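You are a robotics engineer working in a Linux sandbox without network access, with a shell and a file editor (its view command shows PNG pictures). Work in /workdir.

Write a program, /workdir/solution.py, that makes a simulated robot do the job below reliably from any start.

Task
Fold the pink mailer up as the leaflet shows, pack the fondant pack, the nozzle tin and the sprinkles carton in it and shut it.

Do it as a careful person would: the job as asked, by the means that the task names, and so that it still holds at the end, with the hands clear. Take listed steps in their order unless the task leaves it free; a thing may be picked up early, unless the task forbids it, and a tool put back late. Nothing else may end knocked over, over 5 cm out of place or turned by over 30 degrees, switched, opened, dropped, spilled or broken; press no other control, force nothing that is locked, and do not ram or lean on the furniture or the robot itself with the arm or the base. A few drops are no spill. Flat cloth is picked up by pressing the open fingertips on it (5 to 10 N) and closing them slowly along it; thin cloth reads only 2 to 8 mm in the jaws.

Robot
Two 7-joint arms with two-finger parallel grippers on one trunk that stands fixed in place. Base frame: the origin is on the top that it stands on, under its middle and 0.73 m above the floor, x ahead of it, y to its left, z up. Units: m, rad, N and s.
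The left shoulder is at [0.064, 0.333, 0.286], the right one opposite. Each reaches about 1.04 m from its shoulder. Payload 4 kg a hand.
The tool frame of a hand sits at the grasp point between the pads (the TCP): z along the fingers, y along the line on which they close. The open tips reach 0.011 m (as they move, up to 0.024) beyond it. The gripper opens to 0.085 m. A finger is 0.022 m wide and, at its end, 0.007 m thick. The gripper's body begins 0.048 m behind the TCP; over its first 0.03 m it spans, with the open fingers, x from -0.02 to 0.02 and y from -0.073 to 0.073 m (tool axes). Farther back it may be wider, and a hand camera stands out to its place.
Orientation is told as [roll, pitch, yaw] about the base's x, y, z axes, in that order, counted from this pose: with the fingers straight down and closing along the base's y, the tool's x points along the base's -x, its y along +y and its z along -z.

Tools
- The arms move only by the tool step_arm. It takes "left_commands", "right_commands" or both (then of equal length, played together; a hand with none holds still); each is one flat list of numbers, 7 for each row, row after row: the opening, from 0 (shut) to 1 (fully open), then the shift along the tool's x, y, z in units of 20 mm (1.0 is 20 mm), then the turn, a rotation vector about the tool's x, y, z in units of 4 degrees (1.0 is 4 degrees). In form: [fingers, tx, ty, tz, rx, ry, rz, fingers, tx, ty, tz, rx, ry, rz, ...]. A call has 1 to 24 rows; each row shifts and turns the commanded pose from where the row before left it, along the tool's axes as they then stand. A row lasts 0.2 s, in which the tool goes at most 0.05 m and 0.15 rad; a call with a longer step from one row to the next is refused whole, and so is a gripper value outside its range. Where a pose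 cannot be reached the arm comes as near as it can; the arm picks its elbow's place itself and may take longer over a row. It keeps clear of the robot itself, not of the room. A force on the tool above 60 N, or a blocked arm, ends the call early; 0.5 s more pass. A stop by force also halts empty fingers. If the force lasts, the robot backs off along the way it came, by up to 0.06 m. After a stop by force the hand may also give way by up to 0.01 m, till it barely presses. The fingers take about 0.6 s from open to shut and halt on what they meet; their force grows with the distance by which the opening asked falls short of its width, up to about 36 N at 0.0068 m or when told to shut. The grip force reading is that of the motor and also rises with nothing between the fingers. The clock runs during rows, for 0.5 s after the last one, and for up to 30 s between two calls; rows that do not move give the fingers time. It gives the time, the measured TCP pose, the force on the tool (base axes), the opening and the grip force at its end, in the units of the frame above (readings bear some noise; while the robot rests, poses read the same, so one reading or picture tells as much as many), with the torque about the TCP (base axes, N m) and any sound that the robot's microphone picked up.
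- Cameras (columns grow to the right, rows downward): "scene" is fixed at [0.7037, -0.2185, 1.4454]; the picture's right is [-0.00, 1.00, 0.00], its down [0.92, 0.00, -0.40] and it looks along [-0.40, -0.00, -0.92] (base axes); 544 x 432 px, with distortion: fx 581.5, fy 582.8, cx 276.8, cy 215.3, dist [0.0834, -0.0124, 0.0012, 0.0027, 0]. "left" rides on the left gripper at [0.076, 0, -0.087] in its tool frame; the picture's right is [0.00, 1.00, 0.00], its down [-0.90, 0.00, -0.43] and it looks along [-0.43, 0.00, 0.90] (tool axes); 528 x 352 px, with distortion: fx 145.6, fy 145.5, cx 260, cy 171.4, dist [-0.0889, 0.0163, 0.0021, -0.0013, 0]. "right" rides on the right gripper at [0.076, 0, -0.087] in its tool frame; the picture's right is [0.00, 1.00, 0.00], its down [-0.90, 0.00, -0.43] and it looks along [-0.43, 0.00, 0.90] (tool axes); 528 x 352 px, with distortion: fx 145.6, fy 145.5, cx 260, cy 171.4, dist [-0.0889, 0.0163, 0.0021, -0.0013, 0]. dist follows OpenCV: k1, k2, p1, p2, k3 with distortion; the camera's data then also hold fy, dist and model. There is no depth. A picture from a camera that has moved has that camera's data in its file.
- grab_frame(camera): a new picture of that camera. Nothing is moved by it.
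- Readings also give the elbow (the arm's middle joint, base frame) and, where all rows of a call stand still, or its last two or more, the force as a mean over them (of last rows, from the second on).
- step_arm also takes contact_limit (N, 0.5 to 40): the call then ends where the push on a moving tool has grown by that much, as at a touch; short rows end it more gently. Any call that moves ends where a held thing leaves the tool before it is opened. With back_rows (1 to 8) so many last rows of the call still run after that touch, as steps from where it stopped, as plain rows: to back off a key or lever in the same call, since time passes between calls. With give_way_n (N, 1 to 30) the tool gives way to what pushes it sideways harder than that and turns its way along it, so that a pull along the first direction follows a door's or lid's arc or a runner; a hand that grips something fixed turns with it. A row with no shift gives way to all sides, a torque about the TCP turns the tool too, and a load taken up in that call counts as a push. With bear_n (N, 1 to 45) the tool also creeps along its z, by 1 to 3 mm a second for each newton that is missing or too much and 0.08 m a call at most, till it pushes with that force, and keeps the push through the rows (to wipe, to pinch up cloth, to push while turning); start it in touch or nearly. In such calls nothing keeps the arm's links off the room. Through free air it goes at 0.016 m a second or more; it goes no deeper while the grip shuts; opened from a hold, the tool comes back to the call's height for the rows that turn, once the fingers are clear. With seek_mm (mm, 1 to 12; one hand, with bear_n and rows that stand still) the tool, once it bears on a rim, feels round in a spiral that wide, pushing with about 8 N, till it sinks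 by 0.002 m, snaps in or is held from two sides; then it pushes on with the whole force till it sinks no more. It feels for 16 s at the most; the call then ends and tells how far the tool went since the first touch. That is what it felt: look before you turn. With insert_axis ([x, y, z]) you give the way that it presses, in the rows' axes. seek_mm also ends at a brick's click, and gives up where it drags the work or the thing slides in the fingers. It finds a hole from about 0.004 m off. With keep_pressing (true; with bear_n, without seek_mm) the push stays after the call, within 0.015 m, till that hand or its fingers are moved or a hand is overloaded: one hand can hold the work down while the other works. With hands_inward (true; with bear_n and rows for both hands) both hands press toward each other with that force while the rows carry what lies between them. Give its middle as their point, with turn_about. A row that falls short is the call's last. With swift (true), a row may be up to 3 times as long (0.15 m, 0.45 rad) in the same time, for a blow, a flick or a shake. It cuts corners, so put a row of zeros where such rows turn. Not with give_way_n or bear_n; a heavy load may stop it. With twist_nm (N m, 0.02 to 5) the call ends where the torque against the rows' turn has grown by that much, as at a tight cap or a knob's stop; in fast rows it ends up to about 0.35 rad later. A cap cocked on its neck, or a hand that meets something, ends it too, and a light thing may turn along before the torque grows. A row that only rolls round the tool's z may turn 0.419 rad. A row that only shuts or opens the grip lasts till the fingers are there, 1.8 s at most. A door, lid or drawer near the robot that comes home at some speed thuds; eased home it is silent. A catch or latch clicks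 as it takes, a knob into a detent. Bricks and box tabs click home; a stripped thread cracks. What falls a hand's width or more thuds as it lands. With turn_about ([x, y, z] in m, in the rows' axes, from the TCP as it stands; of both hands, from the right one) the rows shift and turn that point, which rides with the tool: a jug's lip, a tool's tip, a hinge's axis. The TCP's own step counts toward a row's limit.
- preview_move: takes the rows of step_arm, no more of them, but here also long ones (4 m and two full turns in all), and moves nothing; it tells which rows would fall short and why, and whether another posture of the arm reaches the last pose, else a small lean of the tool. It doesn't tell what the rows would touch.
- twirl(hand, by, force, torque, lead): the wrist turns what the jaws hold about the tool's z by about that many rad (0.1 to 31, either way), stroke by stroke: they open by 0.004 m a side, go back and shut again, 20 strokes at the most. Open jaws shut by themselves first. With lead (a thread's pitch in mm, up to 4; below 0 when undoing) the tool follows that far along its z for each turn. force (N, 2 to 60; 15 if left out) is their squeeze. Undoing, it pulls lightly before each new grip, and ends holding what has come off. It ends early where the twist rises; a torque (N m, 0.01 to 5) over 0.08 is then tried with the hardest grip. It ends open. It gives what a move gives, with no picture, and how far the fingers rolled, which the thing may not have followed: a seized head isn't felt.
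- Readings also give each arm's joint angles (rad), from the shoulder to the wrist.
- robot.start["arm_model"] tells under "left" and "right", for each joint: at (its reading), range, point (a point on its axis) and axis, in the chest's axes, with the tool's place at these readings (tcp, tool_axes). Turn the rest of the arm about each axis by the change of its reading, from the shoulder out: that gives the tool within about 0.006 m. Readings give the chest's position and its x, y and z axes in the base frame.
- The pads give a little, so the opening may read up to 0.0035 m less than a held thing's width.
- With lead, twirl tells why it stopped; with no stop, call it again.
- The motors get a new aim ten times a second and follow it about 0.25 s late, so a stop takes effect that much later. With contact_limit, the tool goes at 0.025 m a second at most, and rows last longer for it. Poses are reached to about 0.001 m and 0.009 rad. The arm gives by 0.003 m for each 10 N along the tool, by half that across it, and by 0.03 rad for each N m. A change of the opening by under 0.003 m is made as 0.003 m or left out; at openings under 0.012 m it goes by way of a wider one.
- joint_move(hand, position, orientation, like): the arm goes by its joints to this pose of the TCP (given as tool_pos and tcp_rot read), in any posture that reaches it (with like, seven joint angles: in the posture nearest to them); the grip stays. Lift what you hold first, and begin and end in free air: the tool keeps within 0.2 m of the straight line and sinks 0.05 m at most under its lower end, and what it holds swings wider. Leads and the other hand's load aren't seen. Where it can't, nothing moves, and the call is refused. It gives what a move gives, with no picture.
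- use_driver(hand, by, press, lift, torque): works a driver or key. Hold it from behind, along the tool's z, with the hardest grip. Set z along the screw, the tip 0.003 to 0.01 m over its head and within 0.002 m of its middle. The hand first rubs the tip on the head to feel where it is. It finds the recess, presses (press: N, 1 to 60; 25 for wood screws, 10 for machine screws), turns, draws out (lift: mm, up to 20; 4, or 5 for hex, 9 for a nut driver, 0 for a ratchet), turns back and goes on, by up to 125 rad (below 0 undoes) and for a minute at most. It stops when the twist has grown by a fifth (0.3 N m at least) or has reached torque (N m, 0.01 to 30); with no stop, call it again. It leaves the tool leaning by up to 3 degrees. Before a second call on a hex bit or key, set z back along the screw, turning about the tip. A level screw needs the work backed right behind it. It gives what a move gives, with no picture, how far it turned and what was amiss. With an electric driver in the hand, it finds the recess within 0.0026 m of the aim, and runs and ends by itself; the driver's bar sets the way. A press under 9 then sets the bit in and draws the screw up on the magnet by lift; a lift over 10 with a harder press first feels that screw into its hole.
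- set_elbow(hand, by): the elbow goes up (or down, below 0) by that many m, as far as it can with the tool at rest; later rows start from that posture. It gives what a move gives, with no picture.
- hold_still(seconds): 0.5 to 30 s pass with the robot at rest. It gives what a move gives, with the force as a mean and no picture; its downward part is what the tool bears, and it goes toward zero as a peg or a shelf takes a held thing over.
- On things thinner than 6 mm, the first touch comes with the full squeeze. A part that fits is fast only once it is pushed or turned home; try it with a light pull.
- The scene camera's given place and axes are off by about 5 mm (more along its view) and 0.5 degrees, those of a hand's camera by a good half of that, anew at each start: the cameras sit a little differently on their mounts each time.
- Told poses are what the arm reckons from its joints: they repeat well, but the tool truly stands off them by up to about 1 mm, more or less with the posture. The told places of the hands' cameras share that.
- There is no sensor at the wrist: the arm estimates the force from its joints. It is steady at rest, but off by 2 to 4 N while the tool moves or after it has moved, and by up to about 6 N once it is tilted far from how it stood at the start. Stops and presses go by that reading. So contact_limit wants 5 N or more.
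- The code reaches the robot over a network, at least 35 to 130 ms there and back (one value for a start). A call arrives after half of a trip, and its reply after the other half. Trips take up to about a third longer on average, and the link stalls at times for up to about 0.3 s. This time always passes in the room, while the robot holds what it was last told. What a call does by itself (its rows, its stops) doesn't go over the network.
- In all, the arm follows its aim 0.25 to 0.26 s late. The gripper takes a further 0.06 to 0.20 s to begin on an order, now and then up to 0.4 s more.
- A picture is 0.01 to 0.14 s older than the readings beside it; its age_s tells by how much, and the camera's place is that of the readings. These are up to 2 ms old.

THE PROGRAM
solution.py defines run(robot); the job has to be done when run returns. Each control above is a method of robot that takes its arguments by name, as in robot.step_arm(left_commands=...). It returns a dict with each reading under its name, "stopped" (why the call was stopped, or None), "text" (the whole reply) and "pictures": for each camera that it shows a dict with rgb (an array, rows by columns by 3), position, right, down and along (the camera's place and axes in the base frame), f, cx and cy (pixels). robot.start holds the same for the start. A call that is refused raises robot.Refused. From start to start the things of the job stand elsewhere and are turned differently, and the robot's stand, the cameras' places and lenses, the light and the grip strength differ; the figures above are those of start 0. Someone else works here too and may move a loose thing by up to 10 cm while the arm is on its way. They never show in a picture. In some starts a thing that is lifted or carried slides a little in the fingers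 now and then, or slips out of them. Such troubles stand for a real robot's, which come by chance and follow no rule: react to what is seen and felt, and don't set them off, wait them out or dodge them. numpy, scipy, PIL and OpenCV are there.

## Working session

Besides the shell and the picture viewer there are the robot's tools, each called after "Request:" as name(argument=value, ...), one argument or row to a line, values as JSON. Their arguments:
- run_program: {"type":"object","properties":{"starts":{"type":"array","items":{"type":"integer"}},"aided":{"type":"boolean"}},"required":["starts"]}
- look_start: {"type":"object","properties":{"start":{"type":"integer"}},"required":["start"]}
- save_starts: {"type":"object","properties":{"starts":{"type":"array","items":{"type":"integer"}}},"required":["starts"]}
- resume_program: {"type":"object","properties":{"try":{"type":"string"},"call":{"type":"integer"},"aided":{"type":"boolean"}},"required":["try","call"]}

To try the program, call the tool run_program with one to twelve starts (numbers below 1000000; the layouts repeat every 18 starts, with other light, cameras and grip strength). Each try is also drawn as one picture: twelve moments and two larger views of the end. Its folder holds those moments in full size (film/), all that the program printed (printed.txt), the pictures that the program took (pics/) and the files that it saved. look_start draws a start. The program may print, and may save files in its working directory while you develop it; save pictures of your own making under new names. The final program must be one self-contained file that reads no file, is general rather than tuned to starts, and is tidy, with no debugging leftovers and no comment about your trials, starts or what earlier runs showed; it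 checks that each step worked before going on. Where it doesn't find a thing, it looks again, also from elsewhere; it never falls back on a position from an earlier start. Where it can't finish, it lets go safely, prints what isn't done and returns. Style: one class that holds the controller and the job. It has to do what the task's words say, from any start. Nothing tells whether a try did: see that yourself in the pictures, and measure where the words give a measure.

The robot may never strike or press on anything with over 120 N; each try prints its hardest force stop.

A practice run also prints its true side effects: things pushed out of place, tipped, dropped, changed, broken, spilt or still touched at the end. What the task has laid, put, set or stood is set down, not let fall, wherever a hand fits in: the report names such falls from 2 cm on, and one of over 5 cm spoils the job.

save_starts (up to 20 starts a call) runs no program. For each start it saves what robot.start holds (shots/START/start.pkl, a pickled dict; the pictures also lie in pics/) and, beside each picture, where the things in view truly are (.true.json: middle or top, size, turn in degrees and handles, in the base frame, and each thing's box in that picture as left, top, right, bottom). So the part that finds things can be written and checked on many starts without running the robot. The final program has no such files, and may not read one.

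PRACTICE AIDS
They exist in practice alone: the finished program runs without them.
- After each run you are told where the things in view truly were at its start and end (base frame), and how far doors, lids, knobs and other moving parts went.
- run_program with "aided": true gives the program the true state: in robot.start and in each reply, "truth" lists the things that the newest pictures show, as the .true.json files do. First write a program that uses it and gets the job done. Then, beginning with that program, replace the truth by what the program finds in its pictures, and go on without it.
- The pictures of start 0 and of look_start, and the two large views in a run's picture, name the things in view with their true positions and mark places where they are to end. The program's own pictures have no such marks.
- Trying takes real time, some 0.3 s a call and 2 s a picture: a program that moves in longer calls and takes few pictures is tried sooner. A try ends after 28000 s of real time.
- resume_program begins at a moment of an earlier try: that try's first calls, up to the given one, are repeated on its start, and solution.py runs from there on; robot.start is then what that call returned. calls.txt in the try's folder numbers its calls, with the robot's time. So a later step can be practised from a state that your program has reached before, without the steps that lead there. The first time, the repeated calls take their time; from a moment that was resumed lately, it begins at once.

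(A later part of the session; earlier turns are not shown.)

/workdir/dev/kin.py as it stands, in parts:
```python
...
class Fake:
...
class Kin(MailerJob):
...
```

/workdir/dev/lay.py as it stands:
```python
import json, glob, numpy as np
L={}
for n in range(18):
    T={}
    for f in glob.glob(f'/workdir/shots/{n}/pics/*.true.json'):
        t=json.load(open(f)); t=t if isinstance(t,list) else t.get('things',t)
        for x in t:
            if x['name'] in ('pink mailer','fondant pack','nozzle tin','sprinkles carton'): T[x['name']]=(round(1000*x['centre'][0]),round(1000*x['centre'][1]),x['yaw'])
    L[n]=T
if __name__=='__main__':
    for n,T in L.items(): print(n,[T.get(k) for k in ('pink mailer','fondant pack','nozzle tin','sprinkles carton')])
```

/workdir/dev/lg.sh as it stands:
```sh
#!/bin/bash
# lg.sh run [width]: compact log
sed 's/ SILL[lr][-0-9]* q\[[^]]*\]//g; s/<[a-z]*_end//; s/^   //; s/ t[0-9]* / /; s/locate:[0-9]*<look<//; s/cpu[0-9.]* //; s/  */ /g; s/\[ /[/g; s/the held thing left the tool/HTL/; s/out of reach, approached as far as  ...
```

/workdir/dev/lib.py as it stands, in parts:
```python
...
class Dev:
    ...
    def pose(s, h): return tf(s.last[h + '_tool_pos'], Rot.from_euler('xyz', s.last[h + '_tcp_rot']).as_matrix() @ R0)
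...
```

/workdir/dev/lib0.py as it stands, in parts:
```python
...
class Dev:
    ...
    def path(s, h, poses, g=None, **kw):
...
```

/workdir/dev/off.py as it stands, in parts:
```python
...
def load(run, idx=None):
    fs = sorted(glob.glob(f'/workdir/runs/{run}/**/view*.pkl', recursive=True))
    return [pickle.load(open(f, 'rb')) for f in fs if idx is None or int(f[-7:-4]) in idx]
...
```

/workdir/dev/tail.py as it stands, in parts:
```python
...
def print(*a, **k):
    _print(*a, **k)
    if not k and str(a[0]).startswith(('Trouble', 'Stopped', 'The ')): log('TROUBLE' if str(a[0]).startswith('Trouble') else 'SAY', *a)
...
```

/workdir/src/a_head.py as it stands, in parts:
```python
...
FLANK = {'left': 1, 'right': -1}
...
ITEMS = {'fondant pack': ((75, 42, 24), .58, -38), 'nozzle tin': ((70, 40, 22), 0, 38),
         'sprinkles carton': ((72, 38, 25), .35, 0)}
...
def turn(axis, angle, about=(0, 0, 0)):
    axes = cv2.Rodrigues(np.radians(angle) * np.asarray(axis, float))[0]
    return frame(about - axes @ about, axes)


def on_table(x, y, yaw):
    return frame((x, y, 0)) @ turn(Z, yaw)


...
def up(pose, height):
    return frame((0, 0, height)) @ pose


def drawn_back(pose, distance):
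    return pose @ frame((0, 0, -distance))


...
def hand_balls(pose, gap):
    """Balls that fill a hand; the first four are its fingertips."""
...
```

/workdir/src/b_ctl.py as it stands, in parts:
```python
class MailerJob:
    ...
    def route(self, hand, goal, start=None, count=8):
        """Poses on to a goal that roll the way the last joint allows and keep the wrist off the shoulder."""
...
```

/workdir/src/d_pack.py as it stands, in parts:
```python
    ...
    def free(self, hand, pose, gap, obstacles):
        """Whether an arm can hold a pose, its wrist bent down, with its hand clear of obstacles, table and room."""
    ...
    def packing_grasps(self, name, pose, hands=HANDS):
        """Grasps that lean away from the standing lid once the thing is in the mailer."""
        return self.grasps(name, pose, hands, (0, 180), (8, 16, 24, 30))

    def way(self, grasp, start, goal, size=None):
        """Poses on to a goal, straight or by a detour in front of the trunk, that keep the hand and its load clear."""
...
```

```bash
cd /workdir && cat dev/off.py | head -40; cat dev/kin.py | head -120
```

```text
import sys, json, pickle, glob, time, numpy as np, cv2
exec(''.join(open(f).read() for f in sorted(glob.glob('/workdir/src/[a-z]_*.py'))) + open('/workdir/dev/tail.py').read())
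class Fake:
    class Refused(Exception): pass
    def __init__(s, start): s.start = start
def load(run, idx=None):
    fs = sorted(glob.glob(f'/workdir/runs/{run}/**/view*.pkl', recursive=True))
    return [pickle.load(open(f, 'rb')) for f in fs if idx is None or int(f[-7:-4]) in idx]
def make(D):
    Dev.quiet = True; o = Dev(Fake(D[0]["last"])); o.keep = False; vs = []; o.white = dict(D[0]['white'])
    for d in D:
        o.last = d['last']; p = dict(d['picture']); p['rgb'] = cv2.imdecode(p['rgb'], 1); v = o.view(d['camera'], p); v.rgb = p['rgb']; v.pic = p; vs.append(v)
    o.T = D[-1]['T']; o.belief = dict(D[-1]['belief']); o.expected = dict(D[-1]['expected']); o.target = {h: o.measured(h) for h in HANDS}
    return o, vs
def straight(v):
    p = v.pic; K = np.array([[p['f'], 0, p['cx']], [0, p['fy'], p['cy']], [0, 0, 1.]]); P = np.array([[v.f, 0, v.centre[0]], [0, v.f, v.centre[1]], [0, 0, 1.]])
    return cv2.remap(v.rgb[..., ::-1].copy(), *cv2.initUndistortRectifyMap(K, np.array(p['dist'], float), None, P, v.pink.shape[::-1], cv2.CV_32FC1), 1)
def overlay(o, v, zoom=1, raw=False):
    im = straight(v)
    if not raw:
        im[v.pink > 0] = (200, 170, 255); im[v.blind] = im[v.blind] // 2 + np.uint8((40, 0, 0))
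        for n, c in zip(ITEMS, ((200, 0, 150), (200, 200, 0), (0, 220, 255))): im[v.colours[n] > .5] = c
    im = cv2.resize(im, None, fx=zoom, fy=zoom, interpolation=cv2.INTER_LINEAR)
    m = cv2.resize(o.silhouette(v), None, fx=zoom, fy=zoom, interpolation=0); im[(m - cv2.erode(m, np.ones((3, 3)))) > 0] = (0, 150, 0)
    if not raw:
        for p in o.match(v, 1)[2]: im[int((p[1] + .5) * zoom), int((p[0] + .5) * zoom)] = (255, 0, 0)
    return im
def mont(ims, cols, fn='/workdir/v/m.png', sc=1):
    h = max(i.shape[0] for i in ims); w = max(i.shape[1] for i in ims); W = np.zeros((h * ((len(ims) + cols - 1) // cols), w * cols, 3), np.uint8)
    for j, i in enumerate(ims): W[j // cols * h:j // cols * h + i.shape[0], j % cols * w:j % cols * w + i.shape[1]] = i
    cv2.imwrite(fn, cv2.resize(W, None, fx=sc, fy=sc, interpolation=cv2.INTER_AREA))
"""Kinematic dry run: no physics, no pictures."""
import os, sys, glob, time, inspect, pickle, numpy as np
exec(''.join(open(f).read() for f in sorted(glob.glob('/workdir/src/[a-z]_*.py'))))
from lay import L
from ik import Arm
ARM={h:Arm(h) for h in HANDS}
np.set_printoptions(precision=0, suppress=True, linewidth=220)
L[0]['sprinkles carton']=(6,182,-155); L[17].setdefault('nozzle tin',(250,150,30))
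def elbow(h,P):
    S=SHOULDER[h]; W=(P@WRIST)[:3]; d=np.linalg.norm(W-S); a=(420**2-314**2+d*d)/(2*d); n=unit(W-S); r=np.sqrt(max(0,420**2-a*a)); e=unit(Z-n*n[2])
    return S+a*n+r*e, W, d
def q67(h,P):
    E,W,d=elbow(h,P); f=unit(W-E); z=P[:3,2]; q6=np.degrees(np.arccos(np.clip(f@z,-1,1)))
    ax=unit(np.cross(f,z)); ref=np.cross(ax,z)*-1
    return q6, -np.degrees(np.arctan2(np.cross(ref,P[:3,0])@z, ref@P[:3,0]))
class Fake:
    class Refused(Exception): pass
    def __init__(s,B):
        s.B=B; s.P={h:MailerJob.aside(h) for h in HANDS}; s.g=dict.fromkeys(HANDS,85.); s.t=0; s.calls=0; s.q={h:s.home(h) for h in HANDS}; s.trace=None; s.warn={}; s.job=None; s.start=s.reply(); s.log=[]
    def home(s,h):
        q=np.array([0,.2,0,2,0,1,-1.6]); return ARM[h].ik(q,s.P[h],200)[0]
    def joint_move(s,hand,position,orientation,like):
        s.P[hand]=frame(1000*np.array(position),Rotation.from_euler('xyz',orientation).as_matrix()@FINGERS_DOWN); q=ARM[hand].ik(np.array(like),s.P[hand],200)[0]; s.t+=1+abs(q-s.q[hand]).max()*2; s.q[hand]=q; return s.reply()
    def reply(s,text=''):
        r=dict(stopped=None,text=text,time=s.t)
        for h in HANDS:
            g=s.g[h]
            if g<1: g=s.width(h)
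            r.update({h+'_tool_pos':s.P[h][:3,3]/1000,h+'_tcp_rot':Rotation.from_matrix(s.P[h][:3,:3]@FINGERS_DOWN).as_euler('xyz'),h+'_opening':g/1000,h+'_ft_force':[0,0,36],h+'_elbow':ARM[h].fk(s.q[h])[2][3]/1000,h+'_joint angles':list(s.q[h])})
        return r
    def width(s,h):
        for f in inspect.stack(0):
            if f.function=='pick_up': return f.frame.f_locals['grasp'].width
        return s.job.held[1].width if s.job and s.job.held else 3
    def where(s):
        st=[f for f in inspect.stack(0) if f.filename=='<string>' and f.function not in ('send','play','move','travel','lift','grip','attempt','step','run','<lambda>','rest','approach')]
        return '<'.join(f.function for f in st[:2])
    def w(s,kind,h,val,worst):
        k=(s.where(),kind,h); s.warn[k]=worst(s.warn.get(k,val),val)
    def walk(s,kw):
        P=dict(s.P); rows={h:np.reshape(kw[h+'_commands'],(-1,7)) for h in HANDS if h+'_commands' in kw}
        for i in range(len(next(iter(rows.values())))):
            for h,r in rows.items(): P[h]=P[h]@frame(r[i,1:4]*20,Rotation.from_rotvec(np.radians(r[i,4:]*4)).as_matrix())
            yield dict(P),{h:r[i] for h,r in rows.items()}
    def preview_move(s,**kw):
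        q=dict(s.q)
        for P,rows in s.walk(kw):
            for h in rows:
                q[h],e=ARM[h].ik(q[h],P[h]); J=ARM[h].fk(q[h])[2]; O=ARM[HANDS[h=='left']].fk(q[HANDS[h=='left']])[2]
                A=np.array([(*p,45) for i in (1,3,5) for p in np.linspace(J[i],J[i+2] if i<5 else J[6],8)]); B=np.array([(*p,50) for i in (1,3) for p in np.linspace(O[i],O[i+2],8)])
                if e>2 or clearance(A,B)<3 or clearance(A,TRUNK[24:])<3: return dict(text='would fall short')
        return dict(text='every row is in reach')
    def step_arm(s,**kw):
        s.calls+=1; s.t+=.7
        for P,rows in s.walk(kw):
            s.t+=.2; s.P=P
            for h,r in rows.items():
                assert np.linalg.norm(r[1:4])*20<=50 and np.radians(np.linalg.norm(r[4:])*4)<=.15 and 0<=r[0]<=1, r
                s.g[h]=r[0]*85; old=s.q[h]; s.q[h],e=ARM[h].ik(old,P[h]); J=ARM[h].fk(s.q[h])[2]; E,W=J[3],J[5]; d=np.linalg.norm(W-SHOULDER[h]); q=np.degrees(s.q[h]); b=hand_balls(P[h],s.g[h]); o=HANDS[h=='left']
                if d<247: s.w('near',h,d,min)
                if d>700: s.w('far',h,d,max)
                if e>1: s.w('SHORT',h,e,max)
                for i,lim in ((2,95),(4,165),(5,113),(6,168)):
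                    if abs(q[i])>lim: s.w(f'q{i+1}',h,abs(q[i]),max)
                if abs(s.q[h]-old).max()>.6: s.w('jerk',h,np.degrees(abs(s.q[h]-old).max()),max)
                z=(b[6:,2]-b[6:,3]).min()
                if z<0: s.w('table',h,z,min)
                c=clearance(b,hand_balls(P[o],s.g[o]))
                if c<4: s.w('hands',h,c,min)
                c=clearance(b,TRUNK)
                if c<3: s.w('trunk',h,c,min)
                arm=np.array([(*p,50) for p in np.linspace(E,W,8)]+[(*p,50) for p in np.linspace(W,W+200*P[h][:3,2],8)])
                Eo,Wo=ARM[o].fk(s.q[o])[2][[3,5]]; c=clearance(arm,np.array([(*p,50) for p in np.linspace(Eo,Wo,8)]+[(*p,50) for p in np.linspace(Wo,Wo+100*P[o][:3,2],4)]))
                if c<3: s.w('arms',h,c,min)
                if s.B:
                    A=np.vstack([arm,b,[(*p,50) for p in np.linspace(SHOULDER[h],E,8)]]); c=(np.hypot(np.maximum(467-A[:,0],0),np.maximum(np.abs(A[:,2]-382)-28,0))-A[:,3]).min()
                    if c<20: s.w('sill',h,c,min)
                j=s.job
                if j.things:
                    near=[(clearance(b,j.block(t.pose,t.size)),n) for n,t in j.things.items() if n not in j.packed and not any(f.frame.f_locals.get('name')==n for f in inspect.stack(0) if f.function in ('park','pack'))] if P[h][2,3]<130 else []
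                    if near and min(near)[0]<3: s.w('item',h,min(near)[0],min)
            if s.trace and os.environ.get('ALL') and any(s.trace==f.function for f in inspect.stack(0)): print('     ',s.where(),*[(h[0],np.degrees(s.q[h]),P[h][:3,3],ARM[h].fk(s.q[h])[2][5],ARM[h].fk(s.q[h])[2][3]) for h in rows])
        if s.trace and s.trace in s.where(): print('  ',s.where(),*[(h[0],np.degrees(s.q[h]),ARM[h].fk(s.q[h])[2][3]) for h in rows])
        return s.reply('click click')
    def hold_still(s,seconds): s.t+=seconds; return s.reply()
    def set_elbow(s,hand,by):
        a=ARM[hand]; q=s.q[hand]; z0=a.fk(q)[2][3,2]; s.t+=2
        for i in range(100):
            t,R,P,A=a.fk(q); n=np.linalg.svd(np.vstack([np.cross(A,(t-P)/1000).T,A.T]))[2][-1]; g=np.cross(A[:3],P[3]-P[:3])[:,2]@n[:3]; new,e=a.ik(np.clip(q+.03*n*np.sign(g),a.lo,a.hi),s.P[hand])
            if e>1 or a.fk(new)[2][3,2]<=P[3,2]+.01 or P[3,2]>z0+1000*by: break
            q=new
        s.q[hand]=q; return s.reply()
class Kin(MailerJob):
    def survey(s):
        T=s.T; s.belief.update(zip(('x','y','yaw'),map(float,T['pink mailer']))); s.room=450 if s.robot.B else 700
        for n in ITEMS: s.things[n]=SimpleNamespace(pose=on_table(*T[n]),size=ITEMS[n][0],misfit=0)
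    def over_table(s,pts):
        p=np.array(pts); return ((p[:,0]>-60)&(p[:,1]>-450)&~((p[:,0]>390)&(p[:,1]>240))).all() if s.robot.B else (p[:,0]<355).all()
    def photo(s,*c): s.pics+=len(c); return []
    pics=0
    def look(s,cameras=HANDS,*a,**k): s.pics+=len(cameras); return [],0
    def gauge(s,name,*a): return s.belief[name]
    def find(s,*a): pass
    def fit_thing(s,name,*a): return s.things[name]
    def inside(s,name,hand):
        s.travel({hand:aim((ITEMS[name][2],20,110),-90,(0,-12),50)}); return True
    def pick_up(s,name,g):
        print(f'   pick {name[:3]} at {s.things[name].pose[:2,3]} {g.hand} angle {g.angle} lean {np.degrees(np.arcsin(-g.hold[0,2])):.0f} cost {g.cost:.0f} for {inspect.stack(0)[1].function}'); super().pick_up(name,g)
def one(n):
    r=Fake(L[n]['pink mailer'][2]<0); j=Kin(r); r.job=j; r.trace=os.environ.get('TR'); j.T=L[n]; t=time.process_time(); j.run()
    print(n,f'sim {r.t:.0f}s calls {r.calls} pics {j.pics} cpu {time.process_time()-t:.0f}')
    for k,v in r.warn.items(): print('     ',*k,round(float(v)))
if __name__=='__main__':
    for n in map(int,sys.argv[1:]): one(n)
```

```bash
cd /workdir/dev && cat > /tmp/t63.py <<'E'
import sys; sys.path.insert(0,'/workdir/dev')
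from kin import *
i,n,d=pickle.load(open('/workdir/runs/072_start63/state09.pkl','rb'))
r=Fake(True); j=Kin(r); r.job=j
for k in ('belief','expected','things','packed','room','done'): setattr(j,k,d[k])
name='sprinkles carton'
for p in ((335,-355,30),(335,-280,30)):
    j.things[name].pose=on_table(*p)
    for g in j.packing_grasps(name,j.things[name].pose):
        take=j.things[name].pose@turn(Z,g.angle)@g.hold; hov=up(drawn_back(take,20),35)
        gate = lambda hand, height: j.box @ up(on_table(190 * FLANK[hand], -10, -90), height)
        b=hand_balls(hov,g.gap)
        print(p,g.hand,g.angle,round(g.cost),'hover',j.free(g.hand,hov,g.gap,g.obstacles),(b[:,0]+b[:,3]).max(),'there',j.way(g,None,hov) is not None,'on',j.way(g,up(take,36),gate(g.hand,36)@g.hold,ITEMS[name][0]) is not None,[round((lambda b:(b[:,0]+b[:,3]).max())(hand_balls(q,g.gap))) for q in j.route(g.hand,hov)])
E
python3 /tmp/t63.py
```

```text
(335, -355, 30) right 0 0 hover False 451.25116330769345 there False on True [429, 441, 449, 455, 459, 460, 456, 451]
(335, -280, 30) right 0 0 hover False 451.25116330769345 there False on True [429, 441, 449, 455, 459, 460, 456, 451]
```

```bash
cd /workdir && for s in 44 55 56 57 58 59 61 67; do echo "== $s"; dev/lg.sh 072_start$s 260 | sed -n '/STEP 5/,/STEP 8/p' | grep -E "click|ri[+-]=[6-9][0-9]" | sed 's/LOOK.*err\[[^]]*\]//; s/|R [^|]*F\[[^]]*\] \[/[/' | cut -c1-170; done; dev/lg.sh 072_start57 200 | sed -n '/STEP 5/,/STEP 7/p' | grep -E "press_rim|wait" | cut -c1-110
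```

```text
== 44
c321 press_rim:1267 |L [118 26 24] g33 F[-7 0 46] ['heard: click, click']
  front=87/90 frea+=90/90 baea+=90/90 ou+=90/90 ri+=86/85 in+=93/95 baea-=87/89 in-=88/90
c420 press_rim:1267 |L [50 -57 25] g3 F[-7 0 1] ['heard: click, click']
  back=89/90 frea-=90/90 baea-=90/90 ou-=90/90 ri-=87/85 in-=92/95
== 55
c311 wait:268<press_rim |L [119 26 23] g33 F[-7 3 46] ['heard: click, click']
  front=87/90 frea+=90/90 baea+=90/90 ou+=90/90 ri+=77/85 in+=102/95 frea-=87/84 baea-=85/89
c410 press_rim:1267 |L [52 -55 27] g3 F[-8 1 2] ['heard: click, click']
  back=89/90 frea-=90/90 baea-=90/90 ou-=90/90 ri-=86/85 in-=93/95
== 56
c333 press_rim:1263 |L [118 26 24] g35 F[-11 3 44] ['heard: click, click']
  front=87/90 frea+=90/90 baea+=90/90 ou+=90/90 ri+=81/85 in+=98/95 frea-=83/84 baea-=85/89 in-=88/88
c399 press_rim:1267 |L [53 -57 26] g3 F[-6 0 0] ['heard: click, click']
  back=89/90 frea-=90/90 baea-=90/90 ou-=90/90 ri-=93/85 in-=87/95
== 57
c323 wait:268<press_rim |L [113 26 25] g36 F[-15 1 47] ['heard: click, click']
  front=87/90 back=86/90 frea+=90/90 baea+=90/90 ou+=90/90 ri+=79/85 in+=100/95 frea-=86/85 baea-=87/89 in-=88/87
c386 press_rim:1267 |L [52 -56 25] g3 F[-6 -2 -1] ['heard: click, click']
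  back=90/89 in+=101/95 frea-=90/90 baea-=90/90 ou-=90/90 ri-=91/85 in-=88/95
== 58
c271 wait:268<press_rim |L [112 27 25] g34 F[-15 -2 48] ['heard: click, click']
  front=87/90 back=86/87 frea+=90/90 baea+=90/90 ou+=90/90 ri+=77/85 in+=102/95 frea-=74/86 baea-=80/89 in-=83/90
c335 press_rim:1267 |L [53 -56 26] g3 F[-8 -2 3] ['heard: click, click']
  back=90/90 ri+=76/85 frea-=90/90 baea-=90/90 ou-=90/90 ri-=92/85 in-=87/95
== 59
c344 wait:268<press_rim |L [113 26 24] g34 F[-10 1 45] ['heard: click, click']
  front=87/90 back=86/91 frea+=90/90 baea+=90/90 ou+=90/90 ri+=82/85 in+=98/95 frea-=73/87 baea-=82/89 ri-=7/10
c408 press_rim:1267 |L [51 -56 26] g3 F[-9 1 2] ['heard: click, click']
  back=89/89 frea-=90/90 baea-=90/90 ou-=90/90 ri-=86/85 in-=93/95
== 61
c325 wait:268<press_rim |L [113 27 25] g36 F[-16 2 44] ['heard: click, click']
  front=87/90 back=86/90 frea+=90/90 baea+=90/90 ou+=90/90 ri+=81/85 in+=98/95 frea-=81/86 baea-=85/89 in-=88/87
c386 press_rim:1267 |L [51 -55 26] g4 F[-7 0 2] ['heard: click, click']
  back=89/90 frea-=90/90 baea-=90/90 ou-=90/90 ri-=87/85 in-=92/95
== 67
c277 press_rim:1263 |L [116 27 24] g35 F[-11 1 49] ['heard: click, click']
  front=87/90 back=87/88 frea+=90/90 baea+=90/90 ou+=90/90 ri+=82/85 in+=97/95 frea-=78/85 baea-=82/89 ri-=8/11 in-=84/88
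c350 press_rim:1267 ['heard: click, click']
  back=90/88 in+=98/95 frea-=90/90 baea-=90/90 ou-=90/90 ri-=91/85 in-=88/95
c292 wait:268 |L [148 9 45] g0 F[9 1 6] |R [-105 28 18] g3 F[-7 -1 11] 
c298 wait:268 |L [114 8 37] g0 F[0 -2 -1] |R [-101 26 18] g3 F[-5 0 12] 
c310 press_rim:1261 |L [94 30 30] g31 F[-2 -1 8] |R [-99 25 18] g3 F[-3 0 12] 
c311 press_rim:1263 |L [94 30 30] g31 F[-2 -1 8] |R [-99 25 18] g3 F[-3 0 12] 
c312 press_rim:1267 |L [94 30 29] g31 F[0 1 20] |R [-99 25 18] g3 F[-2 0 11] 
c313 press_rim:1263 |L [106 29 28] g33 F[-10 1 18] |R [-99 25 18] g3 F[-2 0 12] 
c314 press_rim:1263 |L [111 29 28] g34 F[-13 0 16] |R [-98 25 18] g3 F[-1 1 12] 
c315 press_rim:1267 |L [111 29 28] g33 F[-11 1 21] |R [-98 25 18] g3 F[-1 1 12] 
c316 press_rim:1263 |L [113 27 30] g36 F[-16 0 20] |R [-96 25 18] g3 F[4 2 12] 
c317 press_rim:1263 |L [113 27 30] g36 F[-17 0 20] |R [-96 25 18] g3 F[4 2 12] 
c318 press_rim:1267 |L [113 27 28] g35 F[-15 -1 34] |R [-96 25 18] g3 F[4 2 11] 
c319 press_rim:1267 |L [113 26 26] g35 F[-12 1 47] |R [-96 25 18] g3 F[4 1 11] 
c320 wait:268<press_rim |L [113 26 26] g35 F[-13 0 45] |R [-96 25 17] g3 F[4 2 11] 
c321 press_rim:1263 |L [113 26 26] g36 F[-15 2 46] |R [-96 25 17] g3 F[4 2 10] 
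c322 press_rim:1267 |L [113 26 25] g36 F[-15 2 47] |R [-96 25 17] g3 F[4 2 10] 
c323 wait:268<press_rim |L [113 26 25] g36 F[-15 1 47] |R [-96 25 17] g3 F[4 3 10] ['heard: click, click']
c324 press_rim:1272 |L [96 30 40] g32 F[-1 -2 -3] |R [-97 22 17] g3 F[0 -2 9] 
c358 wait:268 |L [59 -58 26] g3 F[10 -2 1] |R [-151 8 44] g0 F[-13 2 10] 
c364 wait:268 |L [57 -56 25] g3 F[4 0 -1] |R [-115 7 35] g0 F[-5 1 0] 
c377 press_rim:1261 |R [-94 28 31] g31 F[-2 -1 19] 
c378 press_rim:1263 |R [-94 28 30] g31 F[-2 -1 18] 
c379 press_rim:1263 |L [53 -55 25] g3 F[-4 1 -1] |R [-106 27 28] g33 F[8 -1 16] 
c380 press_rim:1267 |R [-106 27 28] g33 F[8 -1 19] 
c381 press_rim:1263 |L [53 -55 25] g3 F[-6 1 -1] |R [-110 27 28] g33 F[10 -1 16] 
c382 press_rim:1267 |R [-111 26 27] g33 F[9 -2 23] 
c383 press_rim:1263 |L [52 -55 25] g3 F[-6 0 -2] |R [-114 26 28] g34 F[7 -2 20] 
c384 press_rim:1263 |L [52 -55 25] g3 F[-7 0 -2] |R [-114 27 28] g34 F[7 -1 19] 
c385 press_rim:1267 |L [52 -56 25] g3 F[-6 -1 -1] |R [-114 27 27] g34 F[6 0 32] 
c386 press_rim:1267 |L [52 -56 25] g3 F[-6 -2 -1] |R [-114 27 22] g33 F[6 0 38] ['heard: click, click']
c387 wait:268<press_rim |L [53 -56 25] g3 F[-7 -2 0] |R [-114 27 22] g33 F[7 1 38] 
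c388 press_rim:1272 |L [55 -56 25] g3 F[0 -1 -2] |R [-95 28 39] g31 F[-1 -1 1] 
```

```bash
cd /workdir && for s in 44 55 63; do echo "== $s"; dev/lg.sh 072_start$s 260 | sed "s/\['hardest press[^]]*\]//" | grep -B34 -A14 "does not rise" | grep -E "raise_outer|LOOK|GAUGE|TROUB" | cut -c1-150; done
```

```text
== 44
 LOOK approach lr d0.5 m0.000 v88 at[237.1 113.6 68.8] err[-1.9 1.6 0. ] front=90/90
 LOOK approach lr d0.3 m0.003 v90 at[236.1 115.4 68.5] err[1.1 0.4 0. ] back=88/88 in-=88/87
c354 raise_outer:1241 |R [-184 7 13] g0 F[2 0 5] 
c355 raise_outer:1242 |L [56 -57 26] g3 F[6 0 0] |R [-166 7 5] g0 F[-11 0 13] 
c356 raise_outer:1243 |L [54 -56 25] g3 F[0 -1 -1] |R [-138 6 48] g0 F[1 1 -1] 
c358 raise_outer:1246 |R [-186 7 92] g0 F[1 2 -1] 
 LOOK raise_outer lrs d0.3 m0.002 v93 at[235.7 115.5 68.7] err[0.7 0.5 0.2] ou-=-0/-4 in-=90/91
 GAUGE ou- -4
c362 raise_outer:1241 |R [-185 7 13] g0 F[2 1 4] 
c363 raise_outer:1242 |L [57 -58 26] g3 F[7 -1 0] |R [-162 7 6] g0 F[-13 0 14] 
c364 raise_outer:1243 |L [54 -57 26] g3 F[2 -1 1] |R [-136 6 48] g0 F[0 1 0] 
c366 raise_outer:1246 |R [-184 6 92] g0 F[1 0 -2] 
 LOOK raise_outer lrs d0.3 m0.002 v96 at[235.8 115.6 68.7] err[-0.2 0.6 0.2] ri-=6/9
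 GAUGE ou- -3
c370 raise_outer:1241 |L [54 -57 26] g3 F[1 -1 2] |R [-184 7 13] g0 F[1 2 5] 
c371 raise_outer:1242 |L [58 -58 26] g3 F[8 -1 1] |R [-159 7 7] g0 F[-14 1 15] 
c372 raise_outer:1243 |L [54 -57 25] g3 F[2 -1 0] |R [-134 6 48] g0 F[0 0 -2] 
c374 raise_outer:1246 |R [-185 7 93] g0 F[2 0 -1] 
 LOOK raise_outer lrs d0.3 m0.002 v99 at[235.8 115.6 68.7] err[-0.2 0.6 0.2]
 GAUGE ou- -3
TROUBLE Trouble while rolling a side wall in: the outer wall does not rise with the finger.
 GAUGE ou- -3
 LOOK locate:1568<review lrs d0.5 m0.002 v102 at[234.1 116.2 68.9] err[-1.9 1.2 0.4] back=88/89 ou-=-1/16
 GAUGE ou- 16
 LOOK locate:1568<review lrs d0.5 m0.002 v102 at[234.1 116.2 68.9] err[-1.9 1.2 -0.1]OLD
 LOOK approach lr d0.3 m0.002 v104 at[236.1 115.5 68.5] err[0.1 0.5 0. ] back=88/88 ou-=-1/-3
c388 raise_outer:1241 |R [-189 7 8] g0 F[2 0 1] 
c389 raise_outer:1242 |L [57 -58 26] g3 F[8 -1 0] |R [-171 9 2] g0 F[-13 -1 12] 
c390 raise_outer:1243 |L [58 -58 26] g3 F[10 -1 0] |R [-151 9 44] g0 F[-9 2 7] 
== 55
 LOOK approach lr d0.6 m0.001 v84 at[241.8 113.3 69.4] err[-2.2 0.3 0.5] front=91/90
 LOOK approach lr d0.7 m0.002 v86 at[243.6 112.7 69. ] err[-0.4 -0.3 0.2] back=86/87
 LOOK approach lr d0.3 m0.001 v88 at[243.8 112.7 69. ] err[-0.2 -0.3 0.1] in-=88/88
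c346 raise_outer:1241 |R [-183 3 13] g0 F[0 1 1] 
c347 raise_outer:1242 |L [59 -57 28] g3 F[7 1 2] |R [-165 4 5] g0 F[-13 3 8] 
c348 raise_outer:1243 |L [55 -56 27] g3 F[-1 1 -1] |R [-137 3 49] g0 F[-1 0 0] 
c350 raise_outer:1246 |L [55 -56 27] g3 F[-2 2 1] |R [-184 5 93] g0 F[1 1 -1] 
 LOOK raise_outer lrs d0.3 m0.002 v91 at[243.8 112.6 68.9] err[-0.2 -0.4 0. ] ri-=6/8
 GAUGE ou- 0
c354 raise_outer:1241 |R [-184 4 13] g0 F[-1 2 1] 
c355 raise_outer:1242 |L [60 -58 28] g3 F[9 1 2] |R [-157 3 7] g0 F[-9 1 8] 
c356 raise_outer:1243 |L [55 -56 27] g3 F[-2 1 0] |R [-134 3 49] g0 F[0 1 -2] 
c358 raise_outer:1246 |R [-184 5 94] g0 F[1 0 -1] 
 LOOK raise_outer lrs d0.3 m0.002 v94 at[244.4 112.6 68.7] err[0.4 -0.4 -0.1] in-=89/89
 GAUGE ou- 0
c362 raise_outer:1241 |R [-182 3 14] g0 F[2 1 0] 
c363 raise_outer:1242 |L [58 -56 27] g3 F[6 2 1] |R [-150 2 8] g0 F[-4 2 9] 
c364 raise_outer:1243 |L [55 -55 27] g3 F[-1 1 -1] |R [-132 3 49] g0 F[0 0 0] 
c366 raise_outer:1246 |L [55 -55 27] g3 F[-2 0 1] |R [-183 4 94] g0 F[1 1 -2] 
 LOOK raise_outer lrs d0.3 m0.002 v97 at[244.9 112.9 68.7] err[0.9 -0.1 -0.1]
 GAUGE ou- 1
TROUBLE Trouble while rolling a side wall in: the outer wall does not rise with the finger.
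 GAUGE ou- 1
 LOOK locate:1568<review lrs d0.4 m0.002 v100 at[245.5 113. 68.8] err[1.5 -0. -0. ] ou-=-1/6 in-=90/86
 GAUGE ou- 6
 LOOK locate:1568<review lrs d0.4 m0.002 v100 at[245.5 113. 68.8] err[1.5 0. -0.2]OLD
 LOOK approach lr d0.3 m0.002 v102 at[244.7 113.1 68.7] err[0.7 0.1 -0.2] ou-=-1/-1
c380 raise_outer:1241 |R [-190 8 9] g0 F[0 1 -1] 
c381 raise_outer:1242 |L [58 -56 27] g3 F[6 0 3] |R [-171 9 2] g0 F[-12 0 10] 
c382 raise_outer:1243 |L [59 -56 27] g3 F[7 1 1] |R [-149 9 45] g0 F[-8 3 6] 
== 63
 LOOK approach lr d0.6 m0.003 v113 at[239.3 112.4 71.1] err[1.3 -0.6 1. ] front=91/90
 LOOK approach lr d0.6 m0.003 v115 at[239.9 112.5 71. ] err[1.9 -0.5 0.9] back=86/85
 LOOK approach lr d0.5 m0.003 v117 at[240.3 110.8 71.7] err[-0.7 -0.2 0.3] back=86/87 in-=87/88
c403 raise_outer:1241 |R [-191 6 15] g0 F[-1 2 1] 
c404 raise_outer:1242 |L [60 -58 28] g3 F[8 -1 1] |R [-169 6 6] g0 F[-12 3 0] 
c405 raise_outer:1243 |L [56 -58 28] g3 F[1 1 1] |R [-146 6 51] g0 F[-1 1 -2] 
c407 raise_outer:1246 |R [-193 6 95] g0 F[-2 3 -2] 
 LOOK raise_outer lrs d0.5 m0.003 v120 at[239.8 111. 71.6] err[-1.2 0. 0.2] in-=88/88
 GAUGE ou- 1
c411 raise_outer:1241 |R [-191 5 16] g0 F[-1 2 0] 
c412 raise_outer:1242 |L [60 -59 28] g3 F[8 0 0] |R [-165 6 7] g0 F[-9 1 2] 
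c413 raise_outer:1243 |L [56 -58 28] g3 F[1 0 1] |R [-143 5 51] g0 F[-2 2 -2] 
c415 raise_outer:1246 |R [-192 6 95] g0 F[-2 3 -1] 
 LOOK raise_outer lrs d0.4 m0.003 v123 at[239.7 110.8 71.6] err[-1.3 -0.2 0.2] ou-=-2/1 ri-=6/9 in-=88/90
 GAUGE ou- 1
c419 raise_outer:1241 |R [-191 4 15] g0 F[-2 1 1] 
c420 raise_outer:1242 |L [62 -59 28] g3 F[12 -1 0] |R [-166 7 5] g0 F[-16 3 1] 
c421 raise_outer:1243 |L [56 -58 28] g3 F[0 0 1] |R [-140 5 51] g0 F[-2 2 -1] 
c423 raise_outer:1246 |R [-192 6 96] g0 F[-1 2 0] 
 LOOK raise_outer lrs d0.5 m0.004 v126 at[239.9 110.9 71.5] err[-1.1 -0.1 0.2] ou-=2/1
 GAUGE ou- 1
TROUBLE Trouble while rolling a side wall in: the outer wall does not rise with the finger.
 GAUGE ou- 1
 LOOK locate:1568<review lrs d0.6 m0.003 v129 at[239.6 111. 71.5] err[-1.4 -0. 0.1] ou-=-2/13
 GAUGE ou- 13
 LOOK locate:1568<review lrs d0.6 m0.003 v129 at[239.6 111. 71.5] err[-1.4 -0. 0.5]OLD
 LOOK approach lr d0.5 m0.004 v131 at[240. 110.9 71.6] err[-1. -0.1 0.2] ou-=-2/1
c437 raise_outer:1241 |R [-188 8 13] g0 F[-2 3 8] 
c438 raise_outer:1242 |L [60 -58 27] g3 F[9 -1 2] |R [-173 10 2] g0 F[-18 0 11] 
c439 raise_outer:1243 |L [60 -58 27] g3 F[10 -2 0] |R [-150 10 44] g0 F[-9 1 5] 
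```

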